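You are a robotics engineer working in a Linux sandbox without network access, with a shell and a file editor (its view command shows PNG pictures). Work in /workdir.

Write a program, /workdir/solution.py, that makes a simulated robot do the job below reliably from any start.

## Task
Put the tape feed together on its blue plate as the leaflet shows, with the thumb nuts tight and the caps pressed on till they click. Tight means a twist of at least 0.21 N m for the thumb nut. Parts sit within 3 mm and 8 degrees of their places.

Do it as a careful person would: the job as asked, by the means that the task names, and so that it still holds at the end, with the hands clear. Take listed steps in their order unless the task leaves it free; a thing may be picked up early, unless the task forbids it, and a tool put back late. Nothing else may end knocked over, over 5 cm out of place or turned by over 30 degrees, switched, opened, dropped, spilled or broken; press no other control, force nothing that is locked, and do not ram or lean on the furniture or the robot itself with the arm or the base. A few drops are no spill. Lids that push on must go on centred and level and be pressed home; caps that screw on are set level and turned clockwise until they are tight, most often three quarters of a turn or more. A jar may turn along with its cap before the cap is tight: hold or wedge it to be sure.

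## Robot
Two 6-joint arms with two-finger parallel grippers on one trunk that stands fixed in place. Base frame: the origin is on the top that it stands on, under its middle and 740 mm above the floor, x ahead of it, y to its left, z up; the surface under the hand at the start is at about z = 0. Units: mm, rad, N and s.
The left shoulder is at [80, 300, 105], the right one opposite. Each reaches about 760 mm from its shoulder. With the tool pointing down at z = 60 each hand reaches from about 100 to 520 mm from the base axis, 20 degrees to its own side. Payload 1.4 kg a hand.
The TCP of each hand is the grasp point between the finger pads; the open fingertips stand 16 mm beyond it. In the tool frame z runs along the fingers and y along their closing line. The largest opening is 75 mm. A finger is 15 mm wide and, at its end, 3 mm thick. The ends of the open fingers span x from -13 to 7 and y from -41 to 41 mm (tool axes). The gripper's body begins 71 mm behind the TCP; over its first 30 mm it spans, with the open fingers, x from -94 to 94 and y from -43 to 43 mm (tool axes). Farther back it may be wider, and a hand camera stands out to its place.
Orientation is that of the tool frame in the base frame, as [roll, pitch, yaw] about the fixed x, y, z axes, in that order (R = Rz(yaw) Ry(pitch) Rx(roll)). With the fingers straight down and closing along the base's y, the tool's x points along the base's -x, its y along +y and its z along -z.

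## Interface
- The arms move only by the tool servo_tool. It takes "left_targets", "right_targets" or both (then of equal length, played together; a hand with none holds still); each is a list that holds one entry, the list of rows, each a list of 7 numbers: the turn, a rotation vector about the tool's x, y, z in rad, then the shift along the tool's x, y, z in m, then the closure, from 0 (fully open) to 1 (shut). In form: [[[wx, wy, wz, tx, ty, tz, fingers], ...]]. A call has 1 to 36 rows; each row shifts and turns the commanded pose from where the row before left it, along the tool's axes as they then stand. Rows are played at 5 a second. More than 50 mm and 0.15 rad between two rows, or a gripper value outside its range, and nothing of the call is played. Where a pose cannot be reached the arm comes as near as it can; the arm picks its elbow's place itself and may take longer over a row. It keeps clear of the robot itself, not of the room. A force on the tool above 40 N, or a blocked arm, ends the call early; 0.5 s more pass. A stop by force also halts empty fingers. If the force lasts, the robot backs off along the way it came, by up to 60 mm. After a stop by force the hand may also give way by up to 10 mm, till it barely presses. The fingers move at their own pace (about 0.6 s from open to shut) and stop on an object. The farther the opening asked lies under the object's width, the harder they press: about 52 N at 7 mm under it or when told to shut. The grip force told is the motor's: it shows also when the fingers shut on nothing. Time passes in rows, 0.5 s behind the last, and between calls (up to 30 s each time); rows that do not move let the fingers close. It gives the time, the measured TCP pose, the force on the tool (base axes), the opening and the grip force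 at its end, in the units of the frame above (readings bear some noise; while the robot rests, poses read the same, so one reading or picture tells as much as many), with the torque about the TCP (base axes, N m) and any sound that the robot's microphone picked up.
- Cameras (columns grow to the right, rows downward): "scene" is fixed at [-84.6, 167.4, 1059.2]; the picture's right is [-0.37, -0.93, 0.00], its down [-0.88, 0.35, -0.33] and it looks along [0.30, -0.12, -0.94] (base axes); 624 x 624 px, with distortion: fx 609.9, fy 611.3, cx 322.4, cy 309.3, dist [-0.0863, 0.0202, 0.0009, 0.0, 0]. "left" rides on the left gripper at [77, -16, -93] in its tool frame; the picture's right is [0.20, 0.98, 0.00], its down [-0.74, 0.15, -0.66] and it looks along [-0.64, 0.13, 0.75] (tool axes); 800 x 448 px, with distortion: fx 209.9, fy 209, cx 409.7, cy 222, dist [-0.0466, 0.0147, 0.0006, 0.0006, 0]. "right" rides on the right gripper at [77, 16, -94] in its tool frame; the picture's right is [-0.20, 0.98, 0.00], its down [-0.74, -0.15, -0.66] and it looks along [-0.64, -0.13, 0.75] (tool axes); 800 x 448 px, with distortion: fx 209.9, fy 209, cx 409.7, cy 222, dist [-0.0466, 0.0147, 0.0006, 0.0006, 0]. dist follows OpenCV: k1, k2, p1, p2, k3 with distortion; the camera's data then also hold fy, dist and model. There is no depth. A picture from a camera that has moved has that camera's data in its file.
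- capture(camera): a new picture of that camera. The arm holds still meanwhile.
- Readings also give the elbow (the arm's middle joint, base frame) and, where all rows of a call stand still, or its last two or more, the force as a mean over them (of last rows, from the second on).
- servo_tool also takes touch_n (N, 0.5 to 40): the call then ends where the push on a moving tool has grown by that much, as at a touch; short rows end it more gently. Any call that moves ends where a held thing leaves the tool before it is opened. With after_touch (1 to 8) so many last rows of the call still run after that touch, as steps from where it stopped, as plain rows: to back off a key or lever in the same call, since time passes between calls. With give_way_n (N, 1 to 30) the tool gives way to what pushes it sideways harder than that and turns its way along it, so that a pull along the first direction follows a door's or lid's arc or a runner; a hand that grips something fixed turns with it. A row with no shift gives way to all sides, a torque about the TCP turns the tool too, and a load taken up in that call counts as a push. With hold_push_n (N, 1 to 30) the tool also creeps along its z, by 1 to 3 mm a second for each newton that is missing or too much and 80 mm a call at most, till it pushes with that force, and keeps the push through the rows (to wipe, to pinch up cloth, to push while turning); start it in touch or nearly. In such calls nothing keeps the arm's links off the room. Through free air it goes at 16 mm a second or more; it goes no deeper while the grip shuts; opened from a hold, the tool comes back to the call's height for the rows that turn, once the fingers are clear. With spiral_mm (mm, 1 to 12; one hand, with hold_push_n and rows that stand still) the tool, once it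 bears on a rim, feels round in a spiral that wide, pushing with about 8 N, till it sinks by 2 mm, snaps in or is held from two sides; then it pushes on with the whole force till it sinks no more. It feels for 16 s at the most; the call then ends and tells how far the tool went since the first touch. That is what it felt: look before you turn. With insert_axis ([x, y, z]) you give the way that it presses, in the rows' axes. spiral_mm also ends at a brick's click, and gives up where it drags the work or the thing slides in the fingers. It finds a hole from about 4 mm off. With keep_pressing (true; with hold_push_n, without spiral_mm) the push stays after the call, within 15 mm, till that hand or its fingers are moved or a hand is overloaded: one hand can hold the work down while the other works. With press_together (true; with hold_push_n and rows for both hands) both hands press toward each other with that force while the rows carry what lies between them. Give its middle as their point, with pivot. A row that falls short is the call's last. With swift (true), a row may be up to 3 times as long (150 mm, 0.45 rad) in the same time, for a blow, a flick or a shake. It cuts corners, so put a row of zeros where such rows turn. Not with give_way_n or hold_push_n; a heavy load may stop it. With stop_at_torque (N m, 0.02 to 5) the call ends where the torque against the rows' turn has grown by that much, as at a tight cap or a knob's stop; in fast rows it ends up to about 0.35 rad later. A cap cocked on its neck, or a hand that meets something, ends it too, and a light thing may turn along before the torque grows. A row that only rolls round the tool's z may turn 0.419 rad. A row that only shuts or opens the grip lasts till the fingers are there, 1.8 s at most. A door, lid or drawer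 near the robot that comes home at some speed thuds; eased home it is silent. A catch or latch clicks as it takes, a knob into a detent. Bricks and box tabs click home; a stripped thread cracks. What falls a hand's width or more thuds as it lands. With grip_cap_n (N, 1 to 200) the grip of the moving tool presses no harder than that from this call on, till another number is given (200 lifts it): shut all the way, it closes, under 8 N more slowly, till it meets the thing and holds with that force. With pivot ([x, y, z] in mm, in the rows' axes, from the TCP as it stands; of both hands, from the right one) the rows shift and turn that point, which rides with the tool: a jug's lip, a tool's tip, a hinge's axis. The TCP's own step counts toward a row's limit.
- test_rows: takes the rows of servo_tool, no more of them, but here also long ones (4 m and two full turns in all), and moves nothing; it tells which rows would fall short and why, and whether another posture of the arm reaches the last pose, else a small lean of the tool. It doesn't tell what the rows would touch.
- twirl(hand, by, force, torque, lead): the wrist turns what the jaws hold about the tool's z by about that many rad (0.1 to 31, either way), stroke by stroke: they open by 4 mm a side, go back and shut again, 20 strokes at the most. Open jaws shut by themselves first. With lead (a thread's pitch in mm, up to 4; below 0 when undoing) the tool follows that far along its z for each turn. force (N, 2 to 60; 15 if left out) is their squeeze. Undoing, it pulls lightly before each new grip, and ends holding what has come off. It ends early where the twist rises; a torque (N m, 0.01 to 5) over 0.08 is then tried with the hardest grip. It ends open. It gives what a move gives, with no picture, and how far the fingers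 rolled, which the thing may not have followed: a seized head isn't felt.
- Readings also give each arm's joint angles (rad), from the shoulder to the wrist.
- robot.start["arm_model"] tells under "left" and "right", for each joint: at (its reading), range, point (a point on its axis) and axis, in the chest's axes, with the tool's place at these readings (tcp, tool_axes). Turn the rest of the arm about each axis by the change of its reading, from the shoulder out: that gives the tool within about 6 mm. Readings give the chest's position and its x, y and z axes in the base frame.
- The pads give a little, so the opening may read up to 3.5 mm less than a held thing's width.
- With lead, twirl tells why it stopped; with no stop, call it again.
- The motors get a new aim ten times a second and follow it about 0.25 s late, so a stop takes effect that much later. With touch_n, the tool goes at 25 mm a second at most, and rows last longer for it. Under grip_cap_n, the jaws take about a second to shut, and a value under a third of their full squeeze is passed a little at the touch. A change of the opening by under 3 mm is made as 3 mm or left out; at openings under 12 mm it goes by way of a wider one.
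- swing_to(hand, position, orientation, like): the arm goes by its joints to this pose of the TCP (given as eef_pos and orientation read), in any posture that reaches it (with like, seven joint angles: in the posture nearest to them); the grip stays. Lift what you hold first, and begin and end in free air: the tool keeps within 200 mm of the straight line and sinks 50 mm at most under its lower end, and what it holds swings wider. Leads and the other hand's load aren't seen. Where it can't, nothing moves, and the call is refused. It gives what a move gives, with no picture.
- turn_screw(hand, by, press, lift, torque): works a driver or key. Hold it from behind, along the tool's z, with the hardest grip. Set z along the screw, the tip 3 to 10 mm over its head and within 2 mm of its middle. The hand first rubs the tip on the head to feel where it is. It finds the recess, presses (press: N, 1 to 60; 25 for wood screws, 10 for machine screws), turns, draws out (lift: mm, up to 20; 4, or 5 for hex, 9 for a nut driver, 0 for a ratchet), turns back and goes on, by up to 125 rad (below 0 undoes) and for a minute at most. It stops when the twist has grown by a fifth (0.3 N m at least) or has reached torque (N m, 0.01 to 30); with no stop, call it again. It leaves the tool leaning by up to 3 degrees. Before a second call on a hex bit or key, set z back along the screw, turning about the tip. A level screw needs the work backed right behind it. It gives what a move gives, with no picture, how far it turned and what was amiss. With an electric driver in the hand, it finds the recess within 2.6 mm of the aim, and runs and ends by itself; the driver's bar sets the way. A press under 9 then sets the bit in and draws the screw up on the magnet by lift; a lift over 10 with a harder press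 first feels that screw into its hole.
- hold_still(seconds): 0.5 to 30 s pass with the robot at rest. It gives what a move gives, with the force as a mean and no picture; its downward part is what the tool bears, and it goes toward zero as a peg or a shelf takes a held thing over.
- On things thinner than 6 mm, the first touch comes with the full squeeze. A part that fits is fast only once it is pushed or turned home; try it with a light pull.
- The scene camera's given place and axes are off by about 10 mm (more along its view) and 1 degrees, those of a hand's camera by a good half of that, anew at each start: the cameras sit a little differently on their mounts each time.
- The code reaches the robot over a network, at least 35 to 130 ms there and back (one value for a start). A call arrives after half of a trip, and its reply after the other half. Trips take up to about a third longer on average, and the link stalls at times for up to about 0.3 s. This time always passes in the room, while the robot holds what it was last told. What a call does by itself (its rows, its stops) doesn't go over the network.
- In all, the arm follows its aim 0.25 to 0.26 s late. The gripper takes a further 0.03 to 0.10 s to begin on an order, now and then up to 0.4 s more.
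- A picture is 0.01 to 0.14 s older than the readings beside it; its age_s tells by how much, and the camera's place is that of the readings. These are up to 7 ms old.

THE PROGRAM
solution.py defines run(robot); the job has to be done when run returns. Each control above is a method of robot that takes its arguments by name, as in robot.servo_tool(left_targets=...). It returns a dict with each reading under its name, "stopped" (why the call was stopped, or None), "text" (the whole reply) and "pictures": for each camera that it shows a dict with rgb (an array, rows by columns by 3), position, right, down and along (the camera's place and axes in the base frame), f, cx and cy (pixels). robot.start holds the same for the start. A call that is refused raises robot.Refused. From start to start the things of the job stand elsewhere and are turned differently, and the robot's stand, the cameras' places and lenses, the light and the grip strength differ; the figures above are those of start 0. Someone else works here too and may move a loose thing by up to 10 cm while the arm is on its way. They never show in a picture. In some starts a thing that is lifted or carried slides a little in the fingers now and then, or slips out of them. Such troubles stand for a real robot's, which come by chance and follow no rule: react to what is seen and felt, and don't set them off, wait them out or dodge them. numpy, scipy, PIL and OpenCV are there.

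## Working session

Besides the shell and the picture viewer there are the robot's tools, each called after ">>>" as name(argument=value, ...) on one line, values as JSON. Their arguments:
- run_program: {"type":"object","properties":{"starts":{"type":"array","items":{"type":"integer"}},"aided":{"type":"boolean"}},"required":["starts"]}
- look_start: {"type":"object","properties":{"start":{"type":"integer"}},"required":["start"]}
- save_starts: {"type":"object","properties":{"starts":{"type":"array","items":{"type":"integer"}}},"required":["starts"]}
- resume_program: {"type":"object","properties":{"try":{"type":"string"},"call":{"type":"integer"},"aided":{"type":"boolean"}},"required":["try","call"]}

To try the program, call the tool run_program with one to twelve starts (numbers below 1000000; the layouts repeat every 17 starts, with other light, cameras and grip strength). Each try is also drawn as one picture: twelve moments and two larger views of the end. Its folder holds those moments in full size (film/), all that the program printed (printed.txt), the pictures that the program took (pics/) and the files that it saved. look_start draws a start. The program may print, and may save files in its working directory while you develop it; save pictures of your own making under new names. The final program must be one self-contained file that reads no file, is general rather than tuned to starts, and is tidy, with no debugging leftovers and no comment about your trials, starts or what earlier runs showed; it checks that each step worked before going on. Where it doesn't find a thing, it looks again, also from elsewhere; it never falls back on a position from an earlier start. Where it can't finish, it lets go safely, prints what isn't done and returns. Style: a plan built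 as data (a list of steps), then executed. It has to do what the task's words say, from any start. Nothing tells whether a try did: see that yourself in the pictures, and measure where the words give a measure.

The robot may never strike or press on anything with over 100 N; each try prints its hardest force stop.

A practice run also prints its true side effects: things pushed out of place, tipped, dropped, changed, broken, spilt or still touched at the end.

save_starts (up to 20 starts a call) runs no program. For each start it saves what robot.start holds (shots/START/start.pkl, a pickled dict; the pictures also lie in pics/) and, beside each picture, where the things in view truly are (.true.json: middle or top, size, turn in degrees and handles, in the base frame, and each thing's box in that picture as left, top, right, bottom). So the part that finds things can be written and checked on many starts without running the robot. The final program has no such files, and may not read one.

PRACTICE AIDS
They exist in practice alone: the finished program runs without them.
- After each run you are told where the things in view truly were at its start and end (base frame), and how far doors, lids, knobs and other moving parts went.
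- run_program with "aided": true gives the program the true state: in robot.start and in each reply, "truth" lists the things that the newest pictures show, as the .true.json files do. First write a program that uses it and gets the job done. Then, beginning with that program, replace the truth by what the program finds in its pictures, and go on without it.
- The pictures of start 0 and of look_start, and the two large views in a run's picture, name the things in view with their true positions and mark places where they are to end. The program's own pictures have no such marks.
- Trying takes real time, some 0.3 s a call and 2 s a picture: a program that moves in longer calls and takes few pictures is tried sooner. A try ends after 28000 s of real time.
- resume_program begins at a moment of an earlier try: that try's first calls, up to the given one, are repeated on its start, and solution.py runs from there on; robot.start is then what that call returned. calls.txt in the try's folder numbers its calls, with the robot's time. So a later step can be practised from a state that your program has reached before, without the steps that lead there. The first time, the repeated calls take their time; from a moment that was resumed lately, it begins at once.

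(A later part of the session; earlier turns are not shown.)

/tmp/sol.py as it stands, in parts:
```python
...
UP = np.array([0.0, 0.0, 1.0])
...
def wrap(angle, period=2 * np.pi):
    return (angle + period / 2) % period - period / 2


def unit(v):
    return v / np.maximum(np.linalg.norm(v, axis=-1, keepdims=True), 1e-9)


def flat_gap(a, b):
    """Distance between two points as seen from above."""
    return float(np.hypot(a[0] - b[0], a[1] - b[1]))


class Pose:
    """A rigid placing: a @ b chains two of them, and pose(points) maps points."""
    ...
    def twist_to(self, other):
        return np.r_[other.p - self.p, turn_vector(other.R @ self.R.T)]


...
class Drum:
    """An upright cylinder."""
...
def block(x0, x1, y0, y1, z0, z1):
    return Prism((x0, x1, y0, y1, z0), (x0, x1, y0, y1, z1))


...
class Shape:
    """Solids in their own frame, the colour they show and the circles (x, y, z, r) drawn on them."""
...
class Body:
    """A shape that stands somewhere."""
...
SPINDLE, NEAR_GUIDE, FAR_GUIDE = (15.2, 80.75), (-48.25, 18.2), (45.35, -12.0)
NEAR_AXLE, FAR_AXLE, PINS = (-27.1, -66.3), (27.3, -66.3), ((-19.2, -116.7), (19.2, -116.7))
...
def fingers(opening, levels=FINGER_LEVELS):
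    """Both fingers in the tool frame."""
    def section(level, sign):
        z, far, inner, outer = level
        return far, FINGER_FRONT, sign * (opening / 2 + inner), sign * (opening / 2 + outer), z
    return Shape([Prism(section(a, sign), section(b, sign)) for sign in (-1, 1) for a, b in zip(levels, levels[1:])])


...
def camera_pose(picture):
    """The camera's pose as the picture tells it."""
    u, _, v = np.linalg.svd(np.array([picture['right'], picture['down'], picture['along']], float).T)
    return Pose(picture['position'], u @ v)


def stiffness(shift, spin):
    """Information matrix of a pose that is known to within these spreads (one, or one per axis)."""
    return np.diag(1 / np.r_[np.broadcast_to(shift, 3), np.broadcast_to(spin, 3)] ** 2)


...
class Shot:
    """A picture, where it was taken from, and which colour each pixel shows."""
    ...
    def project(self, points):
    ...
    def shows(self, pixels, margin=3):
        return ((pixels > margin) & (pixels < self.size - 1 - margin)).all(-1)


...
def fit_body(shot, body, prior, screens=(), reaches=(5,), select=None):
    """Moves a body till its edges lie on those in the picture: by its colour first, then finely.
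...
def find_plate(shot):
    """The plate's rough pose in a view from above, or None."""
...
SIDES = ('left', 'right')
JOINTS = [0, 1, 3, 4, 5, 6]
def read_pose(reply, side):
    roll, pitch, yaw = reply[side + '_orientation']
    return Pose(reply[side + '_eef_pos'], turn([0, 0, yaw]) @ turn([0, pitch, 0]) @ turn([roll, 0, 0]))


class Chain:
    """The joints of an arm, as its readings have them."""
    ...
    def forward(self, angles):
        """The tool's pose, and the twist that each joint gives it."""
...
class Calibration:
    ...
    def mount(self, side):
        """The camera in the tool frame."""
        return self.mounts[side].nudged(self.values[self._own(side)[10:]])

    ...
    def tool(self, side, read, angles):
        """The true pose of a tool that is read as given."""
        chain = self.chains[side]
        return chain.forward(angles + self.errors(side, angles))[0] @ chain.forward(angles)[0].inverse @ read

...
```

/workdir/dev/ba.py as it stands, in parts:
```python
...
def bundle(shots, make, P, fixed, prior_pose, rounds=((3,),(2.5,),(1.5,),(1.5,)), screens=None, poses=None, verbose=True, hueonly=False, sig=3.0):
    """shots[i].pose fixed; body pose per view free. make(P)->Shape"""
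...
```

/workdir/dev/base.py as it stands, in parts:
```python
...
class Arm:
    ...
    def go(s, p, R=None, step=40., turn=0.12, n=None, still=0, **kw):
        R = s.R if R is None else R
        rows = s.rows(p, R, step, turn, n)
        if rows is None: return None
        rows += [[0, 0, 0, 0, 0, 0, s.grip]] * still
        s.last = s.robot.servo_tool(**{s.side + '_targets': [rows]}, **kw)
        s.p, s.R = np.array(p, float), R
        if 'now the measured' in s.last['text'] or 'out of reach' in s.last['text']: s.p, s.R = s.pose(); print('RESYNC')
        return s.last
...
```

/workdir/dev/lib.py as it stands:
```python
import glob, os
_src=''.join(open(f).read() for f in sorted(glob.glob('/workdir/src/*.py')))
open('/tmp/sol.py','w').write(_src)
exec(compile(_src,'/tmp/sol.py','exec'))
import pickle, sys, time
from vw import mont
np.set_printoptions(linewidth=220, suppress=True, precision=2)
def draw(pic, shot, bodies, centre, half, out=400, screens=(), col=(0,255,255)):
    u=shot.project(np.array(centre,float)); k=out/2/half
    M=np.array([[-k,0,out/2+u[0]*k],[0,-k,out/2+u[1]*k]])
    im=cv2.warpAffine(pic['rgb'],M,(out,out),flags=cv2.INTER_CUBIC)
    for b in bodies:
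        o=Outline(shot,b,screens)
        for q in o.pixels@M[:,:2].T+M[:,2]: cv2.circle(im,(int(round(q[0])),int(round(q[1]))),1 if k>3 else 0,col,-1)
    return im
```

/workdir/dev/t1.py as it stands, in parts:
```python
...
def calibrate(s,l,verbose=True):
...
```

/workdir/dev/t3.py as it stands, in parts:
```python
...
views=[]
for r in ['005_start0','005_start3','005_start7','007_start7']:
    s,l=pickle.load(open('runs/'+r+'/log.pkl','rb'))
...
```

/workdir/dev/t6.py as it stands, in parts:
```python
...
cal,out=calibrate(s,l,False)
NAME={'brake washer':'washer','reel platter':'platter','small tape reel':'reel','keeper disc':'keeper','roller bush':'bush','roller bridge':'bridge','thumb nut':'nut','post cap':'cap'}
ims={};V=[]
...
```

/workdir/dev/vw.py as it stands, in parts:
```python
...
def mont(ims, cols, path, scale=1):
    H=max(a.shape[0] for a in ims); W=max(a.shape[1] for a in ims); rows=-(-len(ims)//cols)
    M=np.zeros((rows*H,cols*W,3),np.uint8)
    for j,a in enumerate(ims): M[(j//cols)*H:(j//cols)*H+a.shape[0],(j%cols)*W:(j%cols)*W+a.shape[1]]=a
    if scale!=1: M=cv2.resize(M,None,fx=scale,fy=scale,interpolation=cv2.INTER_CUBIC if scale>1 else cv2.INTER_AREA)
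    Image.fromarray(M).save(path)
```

View /workdir/v/a.png

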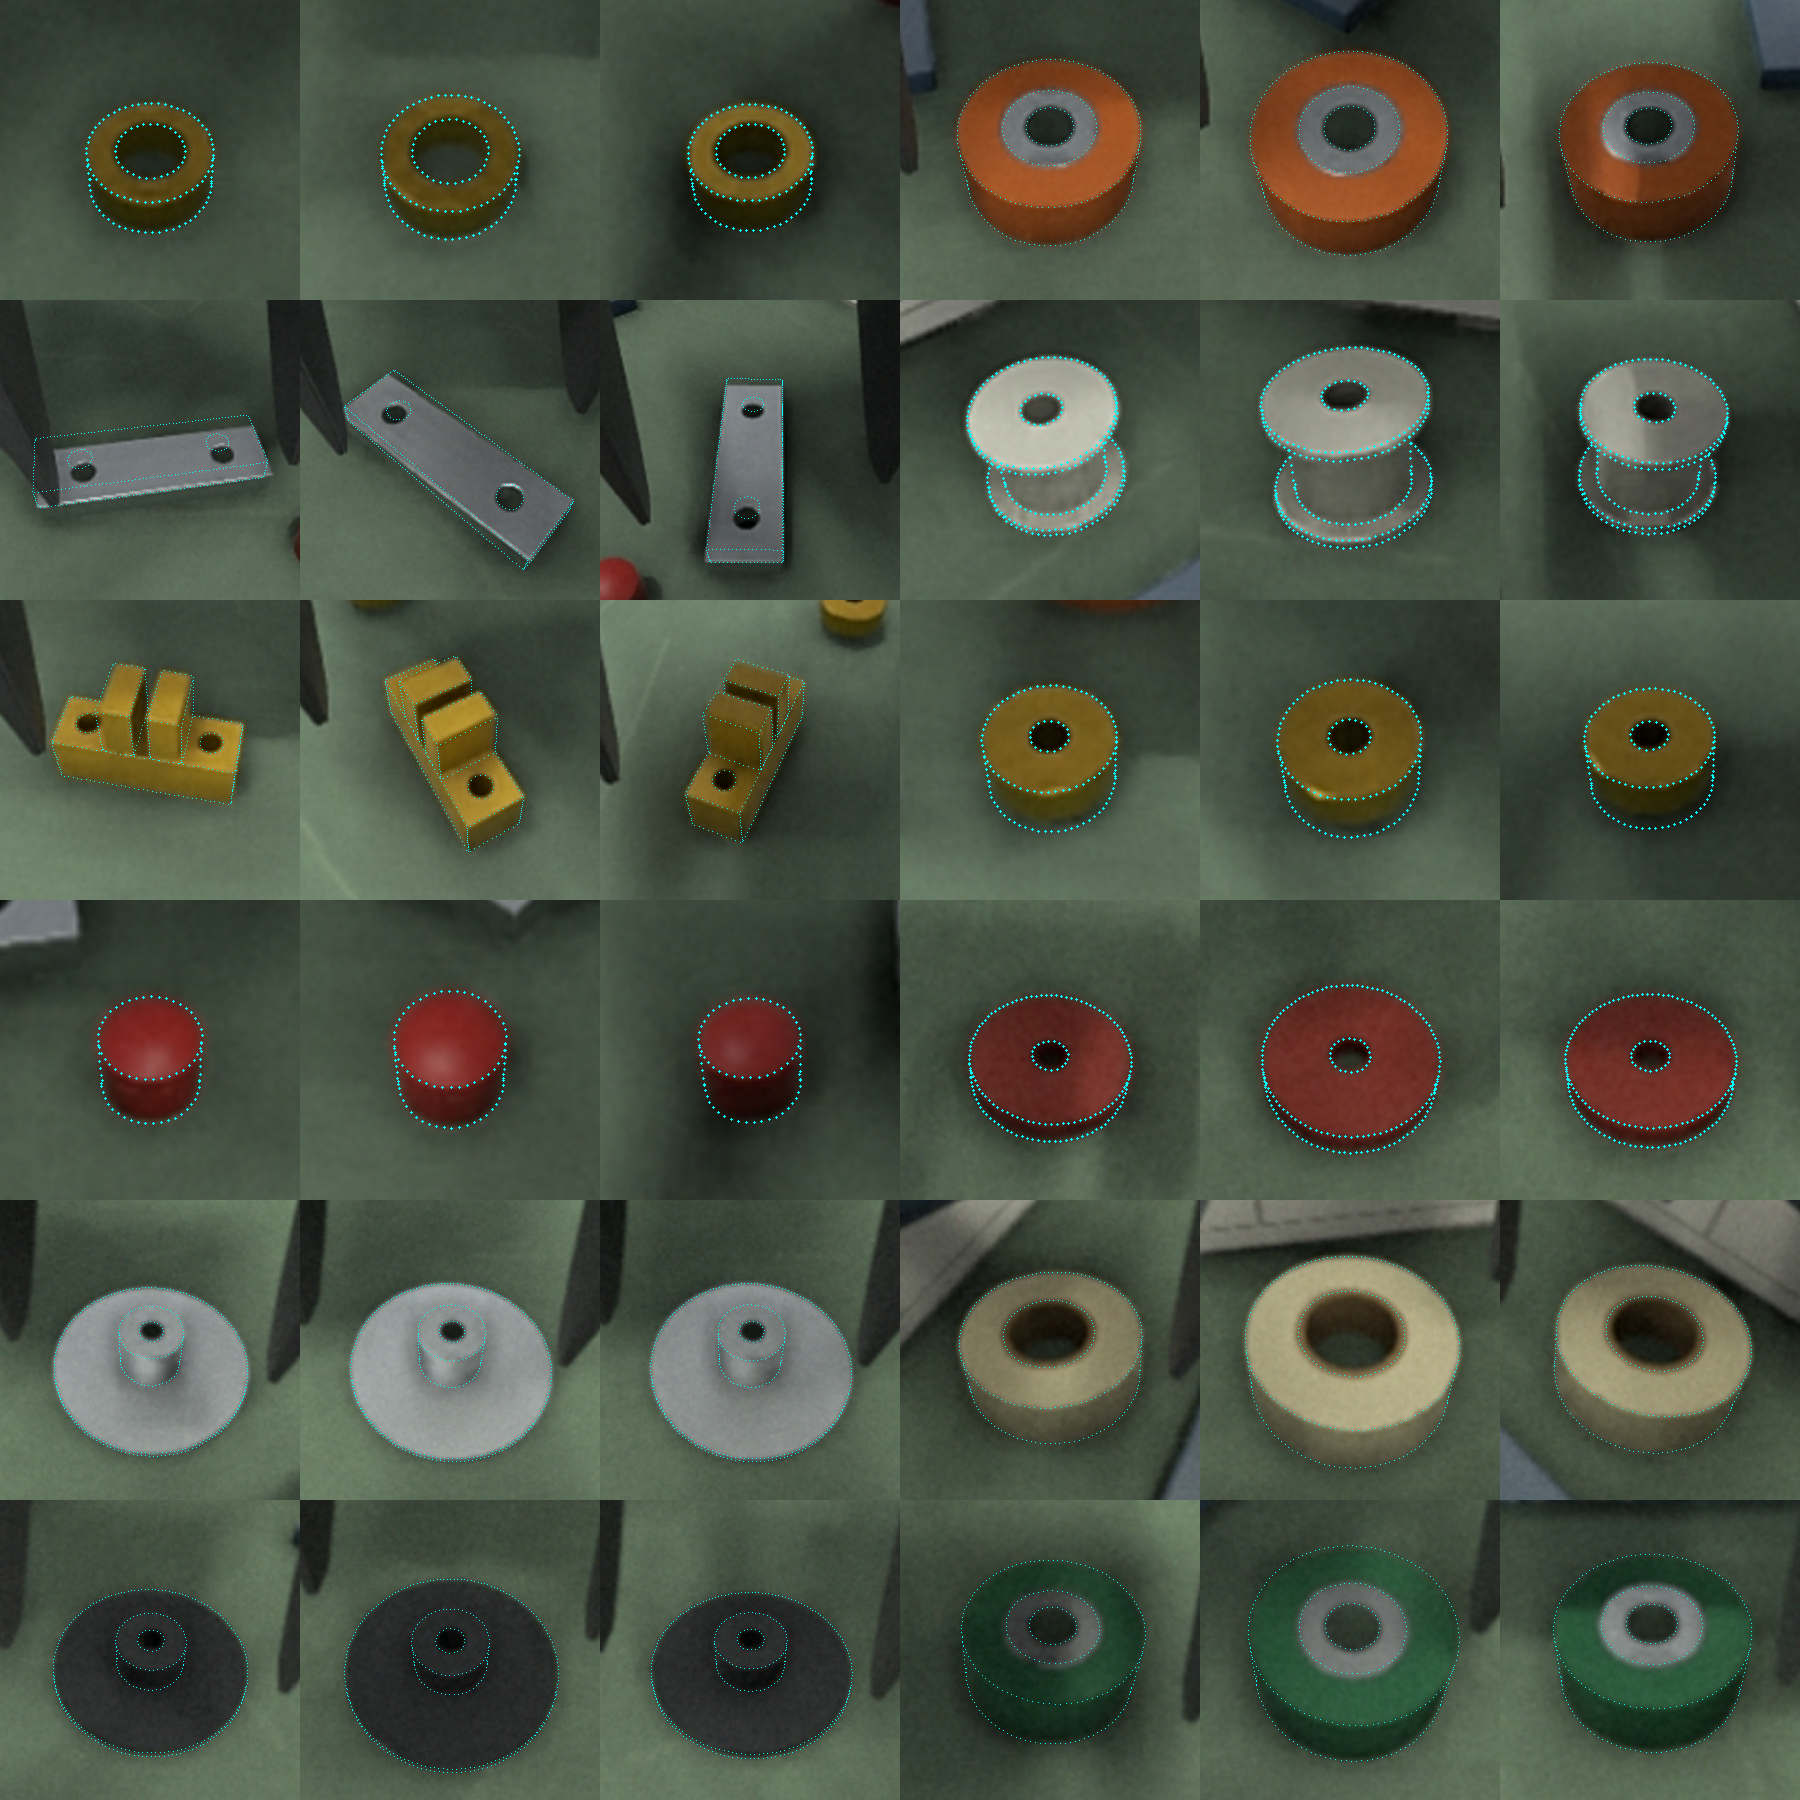

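View /workdir/v/b.png

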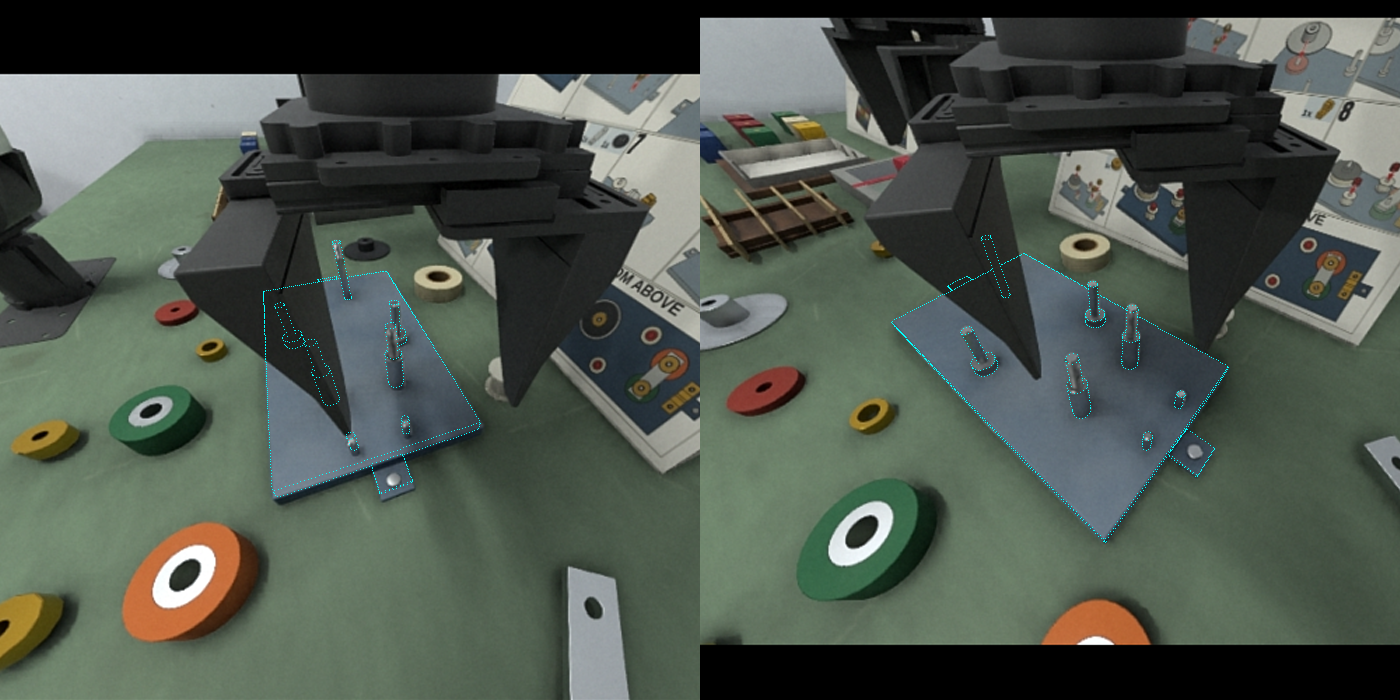

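```bash
cd /workdir; cat > dev/t7.py <<'E'
import sys,json; sys.path.insert(0,'dev')
from lib import *
import glob
for k in range(17):
    s=pickle.load(open(f'shots/{k}/start.pkl','rb'))
    sc=Shot(s['pictures']['scene'],camera_pose(s['pictures']['scene'])); P=find_plate(sc)
    T={}
    for f in glob.glob(f'shots/{k}/pics/*.true.json'):
        for t in json.load(open(f))['things']: T[(t['name'],tuple(t['centre']))]=t
    B=[Chain(s,side).points[0] for side in SIDES]
    r=lambda p:min(flat_gap(p,b) for b in B)
    out=f'{k:2d} base {B[0][:2].round()} {B[1][:2].round()} plate {P.p[:2].round()} {np.degrees(P.yaw):.0f} r:'+' '.join('%d'%r(P([*a,0])) for a in (SPINDLE,NEAR_GUIDE,FAR_GUIDE,NEAR_AXLE,FAR_AXLE))+f' n={len(T)} '
    for t in T.values():
        c=t['centre']; b=min(B,key=lambda b:flat_gap(c,b))
        if t['name'] in('roller bridge','tape guide'): out+=' %s r%d rel%d'%(t['name'][:8],r(c),np.degrees(wrap(np.radians(t['yaw']+90)-np.arctan2(c[1]-b[1],c[0]-b[0]),np.pi)))
        elif r(c)>460 or r(c)<150: out+=' %s(%d,%d)r%d'%(t['name'].split()[-1],c[0],c[1],r(c))
    print(out)
print(Chain(s,'left').limits.T, Chain(s,'left').points, Chain(s,'left').axes)
E
python dev/t7.py
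```

```text
 0 base [ 60. 300.] [  60. -300.] plate [362.  13.] -0 r:378 369 458 369 411 n=16  roller(477,-39)r492 roller b r183 rel-16 tape gui r437 rel-79
 1 base [ 60. 300.] [  60. -300.] plate [377.  65.] -0 r:366 345 438 416 455 n=16  platter(175,294)r115 roller(489,-126)r462 roller b r480 rel-38 tape gui r266 rel-86
 2 base [ 60. 300.] [  60. -300.] plate [328. -36.] -0 r:381 357 402 311 355 n=16  reel(472,95)r460 roller b r176 rel69 roller(480,-49)r489 tape gui r118 rel-39
 3 base [ 60. 300.] [  60. -300.] plate [384.  18.] -1 r:395 381 472 388 430 n=16  reel(486,73)r482 roller b r416 rel-20 tape gui r235 rel82
 4 base [ 60. 300.] [  60. -300.] plate [311. -25.] -1 r:362 356 395 305 346 n=16  roller b r410 rel40 tape gui r294 rel-72 nut(116,221)r96
 5 base [ 60. 300.] [  60. -300.] plate [384.  19.] 1 r:392 380 470 390 433 n=16  bush(202,-275)r144 bush(480,-44)r491 roller b r473 rel-89 tape gui r299 rel-27
 6 base [ 60. 300.] [  60. -300.] plate [372. -26.] -0 r:408 393 443 352 397 n=16  reel(472,-29)r493 bush(174,-237)r130 roller(639,-310)r578 roller b r390 rel83 roller(557,260)r498 tape gui r191 rel80
 7 base [ 60. 300.] [  60. -300.] plate [359.  83.] -0 r:342 320 413 392 432 n=16  platter(197,330)r140 roller b r375 rel38 roller(480,-23)r503 tape gui r165 rel17
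 8 base [ 60. 300.] [  60. -300.] plate [381.  35.] -0 r:383 367 459 398 439 n=16  reel(480,-75)r476 roller b r310 rel-73 tape gui r293 rel-45 nut(133,-171)r148 nut(484,47)r493
 9 base [ 60. 300.] [  60. -300.] plate [360.  35.] -0 r:365 352 442 382 423 n=16  bush(558,-252)r500 roller(166,-250)r117 roller b r475 rel-74 tape gui r426 rel-30
10 base [ 60. 300.] [  60. -300.] plate [377.  23.] -0 r:385 373 463 387 429 n=16  bush(520,-329)r461 roller(491,7)r521 roller b r456 rel-21 roller(501,-149)r466 tape gui r586 rel-16
11 base [ 60. 300.] [  60. -300.] plate [364. -99.] -0 r:425 336 397 307 357 n=16  reel(481,-43)r493 roller(570,-485)r542 roller b r424 rel-56 roller(191,-260)r136 tape gui r544 rel63
12 base [ 60. 300.] [  60. -300.] plate [333.  14.] 1 r:352 349 435 349 389 n=16  bush(600,-269)r540 roller b r455 rel-51 tape gui r214 rel-2 nut(140,306)r80
13 base [ 60. 300.] [  60. -300.] plate [378.   6.] 1 r:394 385 467 377 421 n=16  bush(494,-45)r503 roller(545,-328)r485 roller b r149 rel78 tape gui r167 rel13 nut(512,75)r504
14 base [ 60. 300.] [  60. -300.] plate [ 377. -173.] 1 r:390 304 380 296 350 n=16  disc(540,109)r516 bush(538,-523)r527 roller b r221 rel25 tape gui r413 rel-66 nut(495,-23)r515
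15 base [ 60. 300.] [  60. -300.] plate [360.  15.] -1 r:377 366 456 368 409 n=16  washer(117,187)r126 reel(492,140)r460 roller b r152 rel-73 roller(486,70)r484 tape gui r260 rel-28
16 base [ 60. 300.] [  60. -300.] plate [351. -89.] 1 r:422 333 391 301 350 n=16  reel(475,-46)r486 disc(514,192)r466 roller b r139 rel48 roller(505,-129)r476
[[-2.58 -1.54  0.03 -1.54  0.03 -2.06]
 [ 3.02  2.06  3.05  1.54  3.11  2.06]] [[ 59.9 299.8  64.1]
 [ 79.9 299.7 105. ]
 [190.7 299.1 344.7]
 [441.5 297.8 371.2]
 [481.6 297.6 297.5]
 [442.4 297.5 261.9]] [[ 0.    0.   -1.  ]
 [ 0.01  1.    0.  ]
 [ 0.01  1.    0.  ]
 [ 0.01  1.    0.  ]
 [ 1.   -0.01  0.01]
 [-0.01  0.01  1.  ]]
```

```bash
cd /workdir; cat > dev/t8.py <<'E'
import sys; sys.path.insert(0,'dev')
from lib import *
from t1 import calibrate
s,l=pickle.load(open('runs/007_start7/log.pkl','rb'))
cal,out=calibrate(s,l,False)
ims=[]
for e in l:
    if e[0]!='grip': continue
    pic=e[3]['pictures']['left']
    T={side:cal.tool(side,read_pose(e[2],side),np.array(e[2][side+'_joint angles'])[JOINTS]) for side in SIDES}
    S=Shot(pic,T['left']@cal.mount('left'))
    ims.append(draw(pic,S,[Body(fingers(e[2]['right_opening']),T['right']),Body(Shape([block(-94,94,-43,43,-101,-71)]),T['right'])],T['right']([0,0,-50]),130,out=600))
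mont(ims,3,'v/a.png')
E
python dev/t8.py
```

```text
(no output)
```

View /workdir/v/a.png

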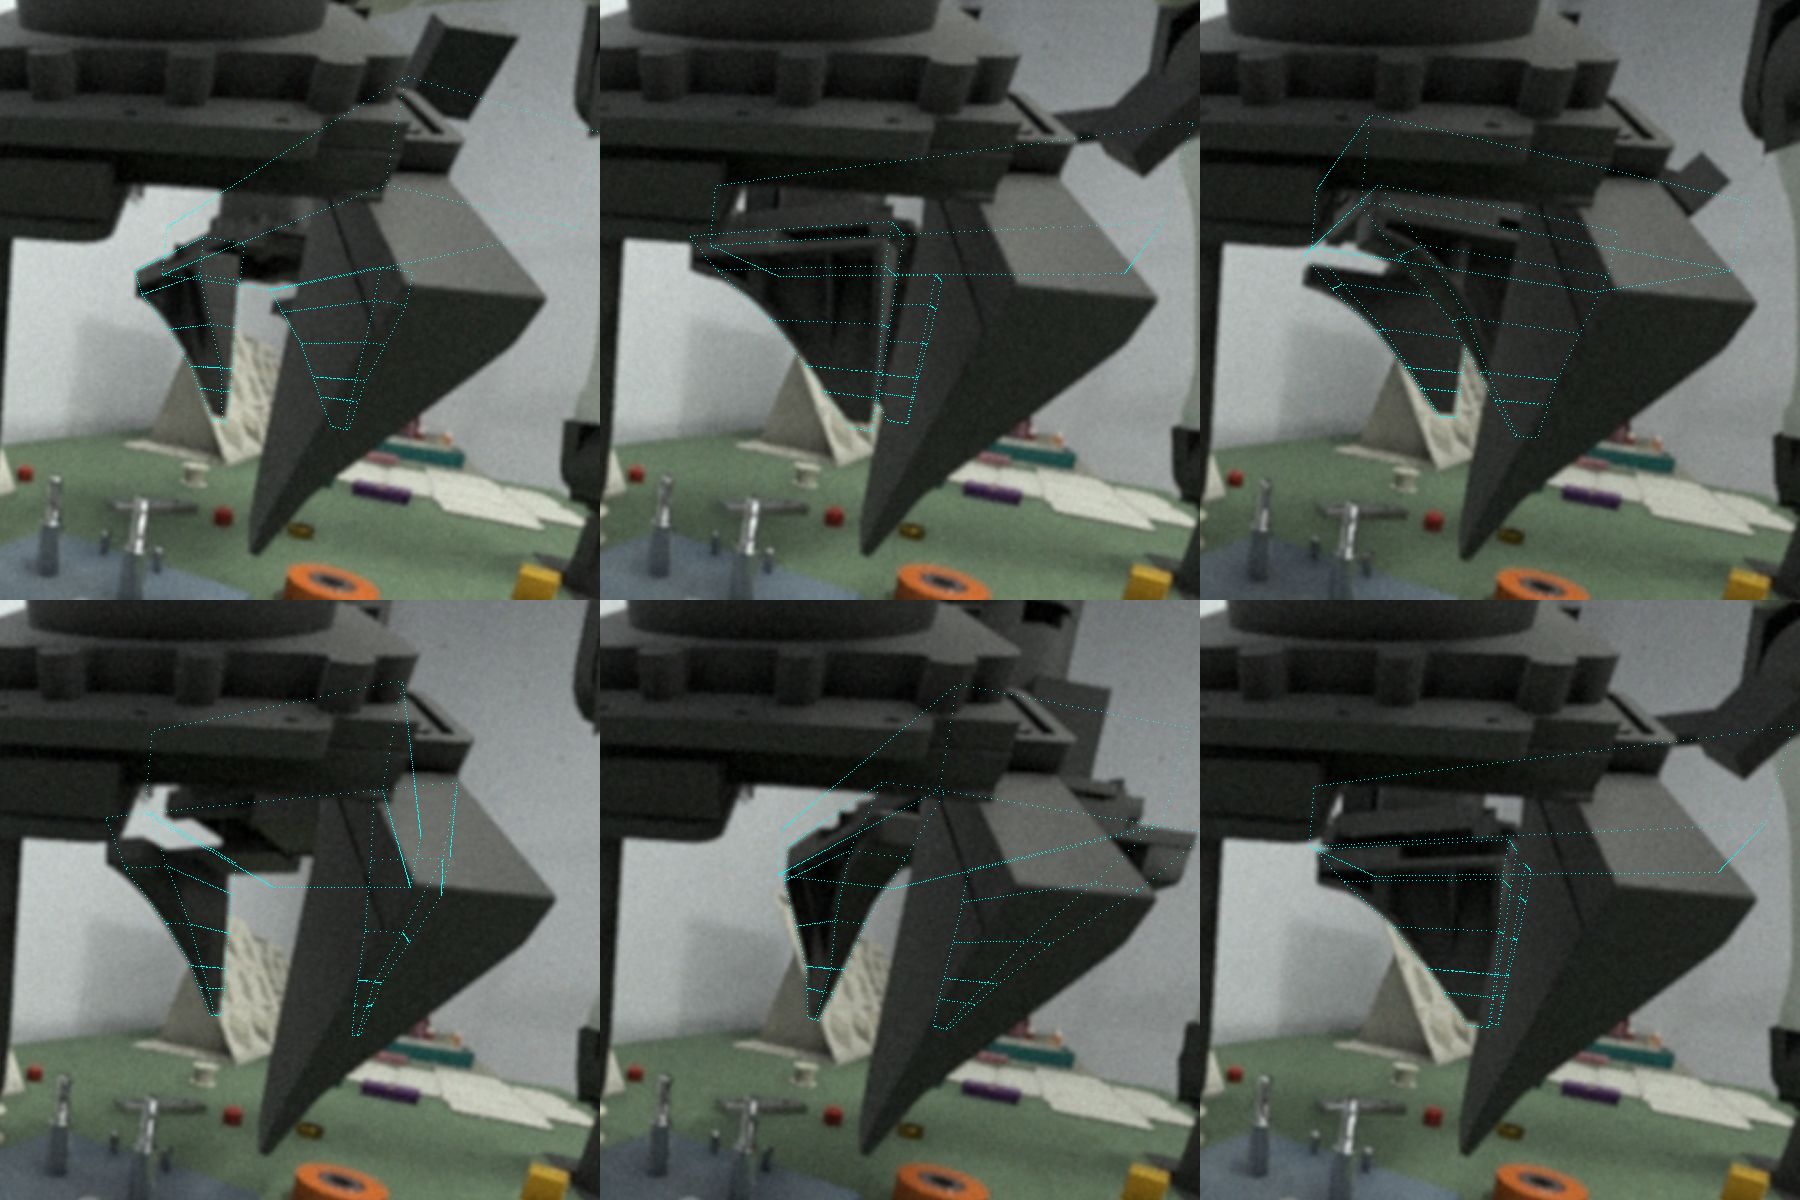

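```bash
cd /workdir; cat > dev/t9.py <<'E'
import sys,json,glob; sys.path.insert(0,'dev')
from lib import *
from t1 import calibrate
cands={}
for r,k in (('005_start0',0),('005_start3',3),('007_start7',7)):
    s,l=pickle.load(open('runs/'+r+'/log.pkl','rb'))
    cal,out=calibrate(s,l,False)
    T=json.load(open(f'shots/{k}/pics/000_scene.true.json'))['things']
    for side,pic,rd,f,pose in out:
        S=Shot.__new__(Shot); S.pose=pose; S.focal=np.array([pic['f'],pic['fy']]); S.centre=np.array([pic['cx'],pic['cy']]); S.distortion=np.array(pic['dist']); S.size=np.array([800,448])
        for t in T:
            c=np.array(t['centre']); d=pose.p-c; el=np.degrees(np.arcsin(d[2]/np.linalg.norm(d)))
            if S.shows(S.project(c),25) and np.linalg.norm(d)<420:
                cands.setdefault(t['name'],[]).append((el,S,pic,c))
ims=[]
for n in ('thumb nut','post cap','keeper disc','reel platter'):
    L=sorted(cands[n],key=lambda e:e[0])
    for el,S,pic,c in L[:24:4]:
        d=unit(c-S.pose.p); e=unit(np.cross(d,UP)); up=np.cross(e,d); h=25 if n[0] in'tp' else 50
        u,v=np.meshgrid(np.linspace(-h,h,260),np.linspace(h,-h,260))
        im=cv2.remap(pic['rgb'],*S.project(c+u[...,None]*e+v[...,None]*up).astype(np.float32).transpose(2,0,1),cv2.INTER_CUBIC)
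        im=np.clip(im*1.3,0,255).astype(np.uint8); cv2.putText(im,'%d'%el,(5,20),0,0.6,(255,255,0)); ims.append(im)
mont(ims,6,'v/a.png')
E
python dev/t9.py
```

```text
(no output)
```

View /workdir/v/a.png

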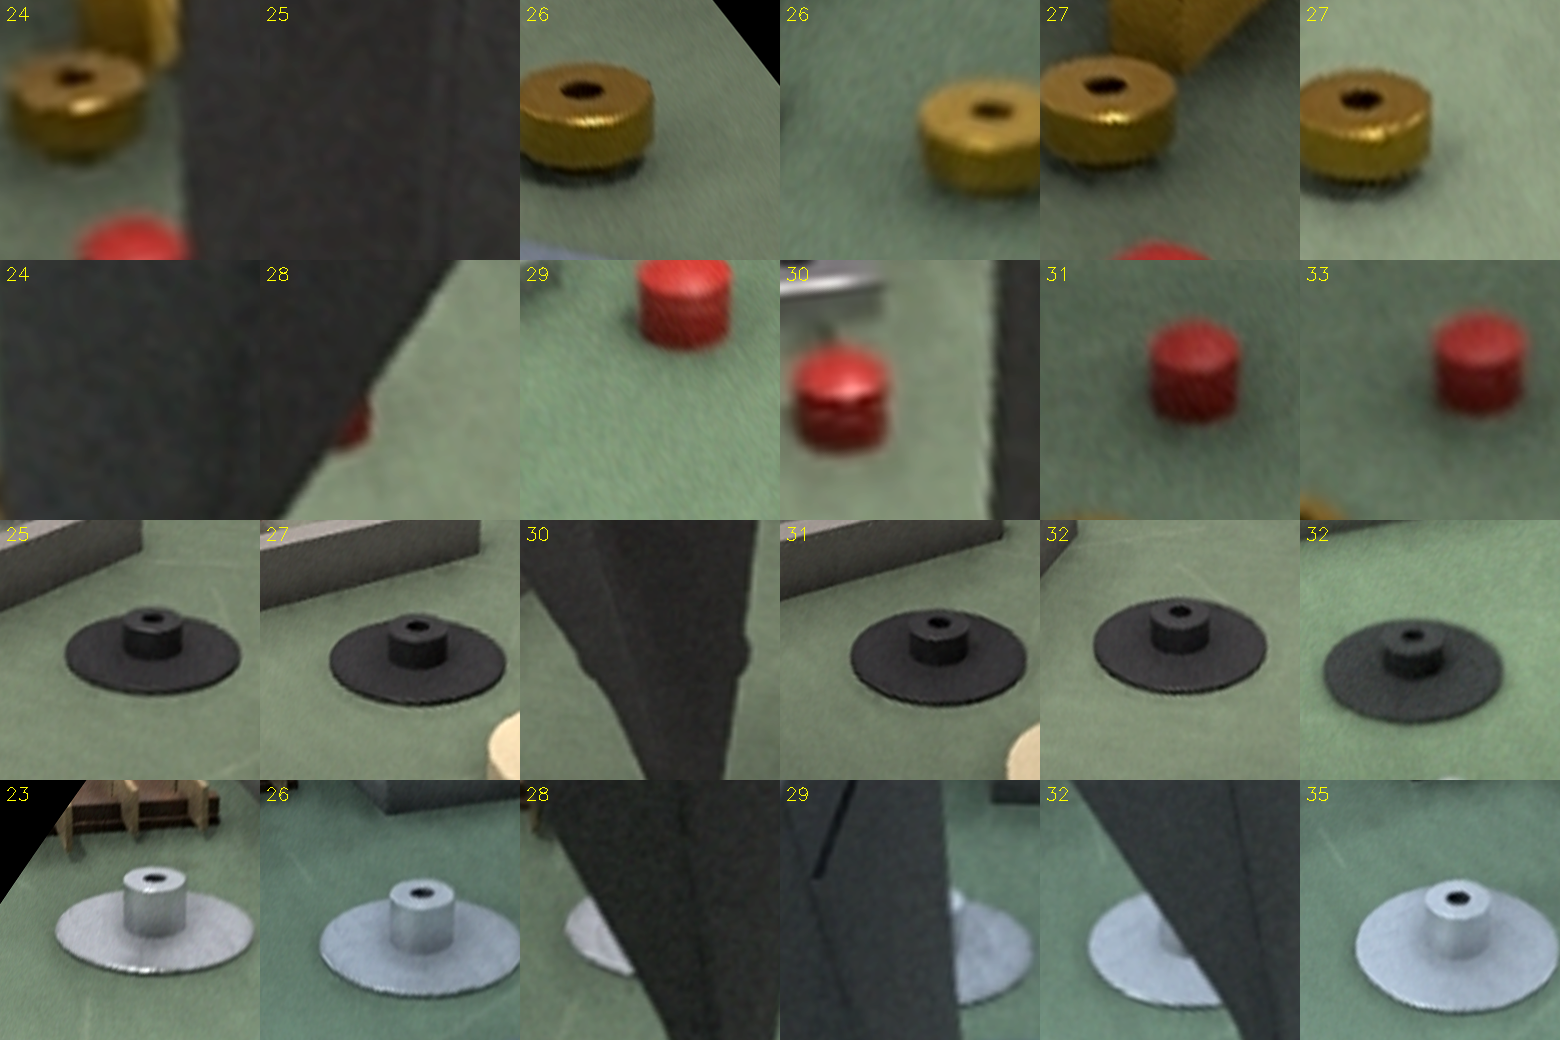

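```bash
cd /workdir; cat > dev/parts.py <<'E'
import sys; sys.path.insert(0,'dev')
from ba import *
M={
 'washer':(lambda P:Shape([Drum(P['r'],0,P['h'])],'red',[(0,0,P['h'],P['i'])]),dict(r=20,h=8,i=4.5)),
 'platter':(lambda P:Shape([Drum(P['r'],0,P['t']),Drum(P['q'],P['t'],P['h'])],'steel',[(0,0,P['h'],P['i'])]),dict(r=39,t=3,q=12,h=23,i=4.5)),
 'keeper':(lambda P:Shape([Drum(P['r'],0,P['t']),Drum(P['q'],P['t'],P['h'])],'black',[(0,0,P['h'],P['i'])]),dict(r=35,t=3,q=12,h=16,i=4.5)),
 'reel':(lambda P:Shape([Drum(P['r'],0,P['h'])],'cream',[(0,0,P['h'],P['i']),(0,0,P['h'],P['j'])]),dict(r=29,h=19,i=14.5,j=12.6)),
 'bush':(lambda P:Shape([Drum(P['r'],0,P['h'])],'brass',[(0,0,P['h'],P['i'])]),dict(r=12,h=10,i=6.6)),
 'drive roller':(lambda P:Shape([Drum(P['r'],0,P['h'])],'green',[(0,0,P['h'],P['i']),(0,0,P['h'],P['j'])]),dict(r=25.5,h=22,i=13,j=6.6)),
 'pinch roller':(lambda P:Shape([Drum(P['r'],0,P['h'])],'orange',[(0,0,P['h'],P['i']),(0,0,P['h'],P['j'])]),dict(r=25.5,h=22,i=13,j=6.6)),
 'guide roller':(lambda P:Shape([Drum(P['r'],0,P['t']),Drum(P['q'],P['t'],P['h']-P['t']),Drum(P['r'],P['h']-P['t'],P['h'])],'white',[(0,0,P['h'],P['i'])]),dict(r=16,q=12,t=2,h=24,i=4.5)),
 'nut':(lambda P:Shape([Drum(P['r'],P['n'],P['h']),Drum(7,0,P['n'])],'brass',[(0,0,P['h'],P['i'])]),dict(r=14,n=4,h=15,i=4)),
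 'cap':(lambda P:Shape([Drum(P['r'],0,P['h'])],'red'),dict(r=9,h=12.5)),
 'tape guide':(lambda P:Shape([block(-P['l'],P['l'],-P['w'],P['w'],0,P['b']),block(-P['o'],-P['g'],-P['w'],P['w'],P['b'],P['h']),block(P['g'],P['o'],-P['w'],P['w'],P['b'],P['h'])],'brass',[(x*P['x'],0,P['b'],P['i']) for x in(-1,1)]),dict(l=28,w=9,b=20,o=12,g=2.5,h=40,x=19.2,i=3.5)),
 'bridge':(lambda P:Shape([block(-P['l'],P['l'],-P['w'],P['w'],P['h']-0.3,P['h'])],'steel',[(x*P['x'],0,P['h'],P['i']) for x in(-1,1)]),dict(l=44,w=13,h=10,x=27.2,i=4.5)),
}
if __name__=='__main__':
  V=pickle.load(open('/tmp/pv.pkl','rb'))
  for k,(make,P) in M.items():
    P={a:float(b) for a,b in P.items()}
    shots=[];scr=[];poses=[]
    for kk,pic,cp,cR,tp,tR,p,R in V:
        if kk!=k: continue
        S=Shot(pic,Pose(cp,cR)); sc=[Body(fingers(75),Pose(tp,tR))]
        f=fit_body(S,Body(make(P),Pose([p[0],p[1],0],R)),stiffness([6,6,1],[0.005,0.005,0.05]),sc,reaches=(10,5))
        shots.append(S); scr.append(sc); poses.append(Pose([*f.pose.p[:2],-0.5],f.pose.R))
    print(k,len(shots),end=': ')
    bundle(shots,make,P,['h'] if k in('bridge','nut') else [],stiffness([5,5,0.7],[0.003,0.003,0.05]),rounds=[(3,),(2.5,),(2,),(1.5,),(1.5,),(1.5,),(1.5,)],screens=scr,poses=poses,verbose=False,sig=1)
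E
python dev/parts.py
```

```text
washer 4: r=20.06(0.07) h=7.70(0.16) i=4.52(0.06)
platter 4: r=39.82(0.09) t=0.04(0.09) q=12.12(0.09) h=20.93(0.16) i=4.53(0.08)
keeper 4: r=35.09(0.09) t=0.86(0.13) q=11.73(0.05) h=14.72(0.14) i=4.50(0.06)
reel 3: r=28.77(0.10) h=17.78(0.17) i=15.07(0.07) j=12.94(0.08)
bush 8: r=11.88(0.04) h=9.93(0.14) i=7.07(0.04)
drive roller 4: r=25.90(0.08) h=22.28(0.18) i=13.84(0.05) j=7.18(0.05)
pinch roller 4: r=25.43(0.07) h=22.13(0.17) i=13.64(0.05) j=7.14(0.05)
guide roller 7: r=16.14(0.04) q=12.04(0.17) t=0.04(0.06) h=21.94(0.10) i=4.50(1.00)
nut 12: r=13.67(0.03) n=4.88(0.14) i=4.17(0.04)
cap 4: r=8.81(0.05) h=12.86(0.21)
tape guide 4: l=28.24(0.09) w=8.94(0.04) b=19.89(0.19) o=10.91(0.06) g=2.29(0.05) h=39.94(0.20) x=19.23(0.10) i=3.65(0.06)
bridge 4: l=43.49(0.13) w=12.89(0.04) x=26.78(0.09) i=4.60(0.04)
```

```bash
cd /workdir; python - <<'E'
import sys; sys.path.insert(0,'dev')
from lib import *
s,l=pickle.load(open('runs/007_start7/log.pkl','rb'))
seen=set()
for e in l:
    t=e[2]['text']
    if 'measured' in t or 'reach' in t or e[2]['stopped']:
        print(e[0],e[1],e[2][e[1]+'_eef_pos'],e[2][e[1]+'_joint angles'],t[:500].replace('\n',' | '))
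print(l[7][2]['text'])
c=Chain(s,'right')
print([np.round(read_pose(e[2],'right').twist_to(c.forward(np.array(e[2]['right_joint angles'])[JOINTS])[0])*[1,1,1,57,57,57],1) for e in l[5:30:6]])
E
grep -v "nothing\|^$" runs/007_start7/calls.txt | cut -c1-200 | grep -i "short\|reach\|stop" | head; grep -B1 -A1 RESYNC runs/007_start7/printed.txt | cut -c1-200; head -5 runs/007_start7/calls.txt | cut -c1-250
```

```text
reel platter left [186.2, 338.3, 57.8] [-0.136, -0.367, 0.0, 2.393, 1.126, 1.574, -0.482] time_s: 194.8 | left_eef_pos: [186.2, 338.3, 57.8] | left_orientation: [-3.14, -0.011, 2.796] | left_force: [-1.4, 0.1, -1.3] | left_wrist_torque: [0.03, 0.0, -0.04] | left_opening: 74.9 | left_gripper_force: 0.1 | left_joint angles: [-0.136, -0.367, 0.0, 2.393, 1.126, 1.574, -0.482] | left_elbow: [-14.1, 289.8, 351.0] | left hand out of reach, approached as far as the arm can: row 4 (row 4: the arm would meet the robot's body; short by 3.0 mm and 0.105 rad) | right_eef_pos: [402.6, -299.1, 130.4] | right_orientation
reel platter left [186.2, 338.1, 57.9] [-0.136, -0.367, 0.0, 2.393, 1.126, 1.574, -0.478] time_s: 195.6 | left_eef_pos: [186.2, 338.1, 57.9] | left_orientation: [-3.14, -0.01, 2.801] | left_force: [-1.1, -0.1, -1.0] | left_wrist_torque: [0.03, -0.01, -0.01] | left_opening: 74.9 | left_gripper_force: 0.0 | left_joint angles: [-0.136, -0.367, 0.0, 2.393, 1.126, 1.574, -0.478] | left_elbow: [-14.1, 289.8, 351.0] | left hand out of reach, approached as far as the arm can: row 1 (row 1: the arm would meet the robot's body; short by 2.0 mm and 0.105 rad) | right_eef_pos: [402.6, -299.1, 130.4] | right_orientati
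reel platter left [186.5, 338.1, 57.9] [-0.138, -0.367, 0.0, 2.393, 1.124, 1.574, -0.471] time_s: 196.5 | left_eef_pos: [186.5, 338.1, 57.9] | left_orientation: [-3.14, -0.009, 2.808] | left_force: [-1.2, -0.6, -1.6] | left_wrist_torque: [0.04, 0.05, -0.03] | left_opening: 74.9 | left_gripper_force: 0.1 | left_joint angles: [-0.138, -0.367, 0.0, 2.393, 1.124, 1.574, -0.471] | left_elbow: [-14.1, 289.8, 351.0] | left hand out of reach, approached as far as the arm can: row 1 (row 1: the arm would meet the robot's body; short by 8.0 mm and 0.105 rad) | right_eef_pos: [402.6, -299.1, 130.4] | right_orientati
time_s: 28.3
left_eef_pos: [400.7, 295.3, 124.3]
left_orientation: [-3.124, 0.016, 3.141]
left_force: [-3.4, 0.1, -0.8]
left_wrist_torque: [0.0, -0.03, 0.03]
left_opening: 74.9
left_gripper_force: 0.0
left_joint angles: [0.005, 0.428, 0.0, 1.304, 1.395, 1.553, 0.005]
left_elbow: [189.1, 299.0, 345.0]
right_eef_pos: [368.6, -73.5, 105.5]
right_orientation: [3.073, 0.059, 2.909]
right_force: [0.2, 1.3, 0.9]
right_wrist_torque: [0.02, -0.04, 0.04]
right_opening: 74.9
right_gripper_force: 0.0
right_joint angles: [0.548, 0.466, 0.0, 1.318, 1.265, 1.564, 0.78]
right_elbow: [178.1, -228.0, 341.0]
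right joints allow a turn about the tool's z of: [1.222, -2.967]
chest position: [-0.1, 0.0, 104.9]
chest axes: [[1.0, 0.0, 0.0], [0.0, 1.0, 0.0], [0.0, 0.0, 1.0]]
[array([ 0.2,  0.1, -0.1, -0. , -0. , -0.1]), array([ 0.1,  0. , -0.3,  0. , -0.1,  0. ]), array([-0. ,  0. , -0. , -0. ,  0.1, -0.1]), array([ 0. , -0. , -0.1, -0. ,  0. , -0. ]), array([-0.1, -0.1,  0.1, -0. , -0.1, -0. ])]
RESYNC
RESYNC
RESYNC
1 3.0 s servo_tool
2 5.0 s servo_tool
3 5.1 s capture
4 7.1 s servo_tool
5 7.1 s capture
```

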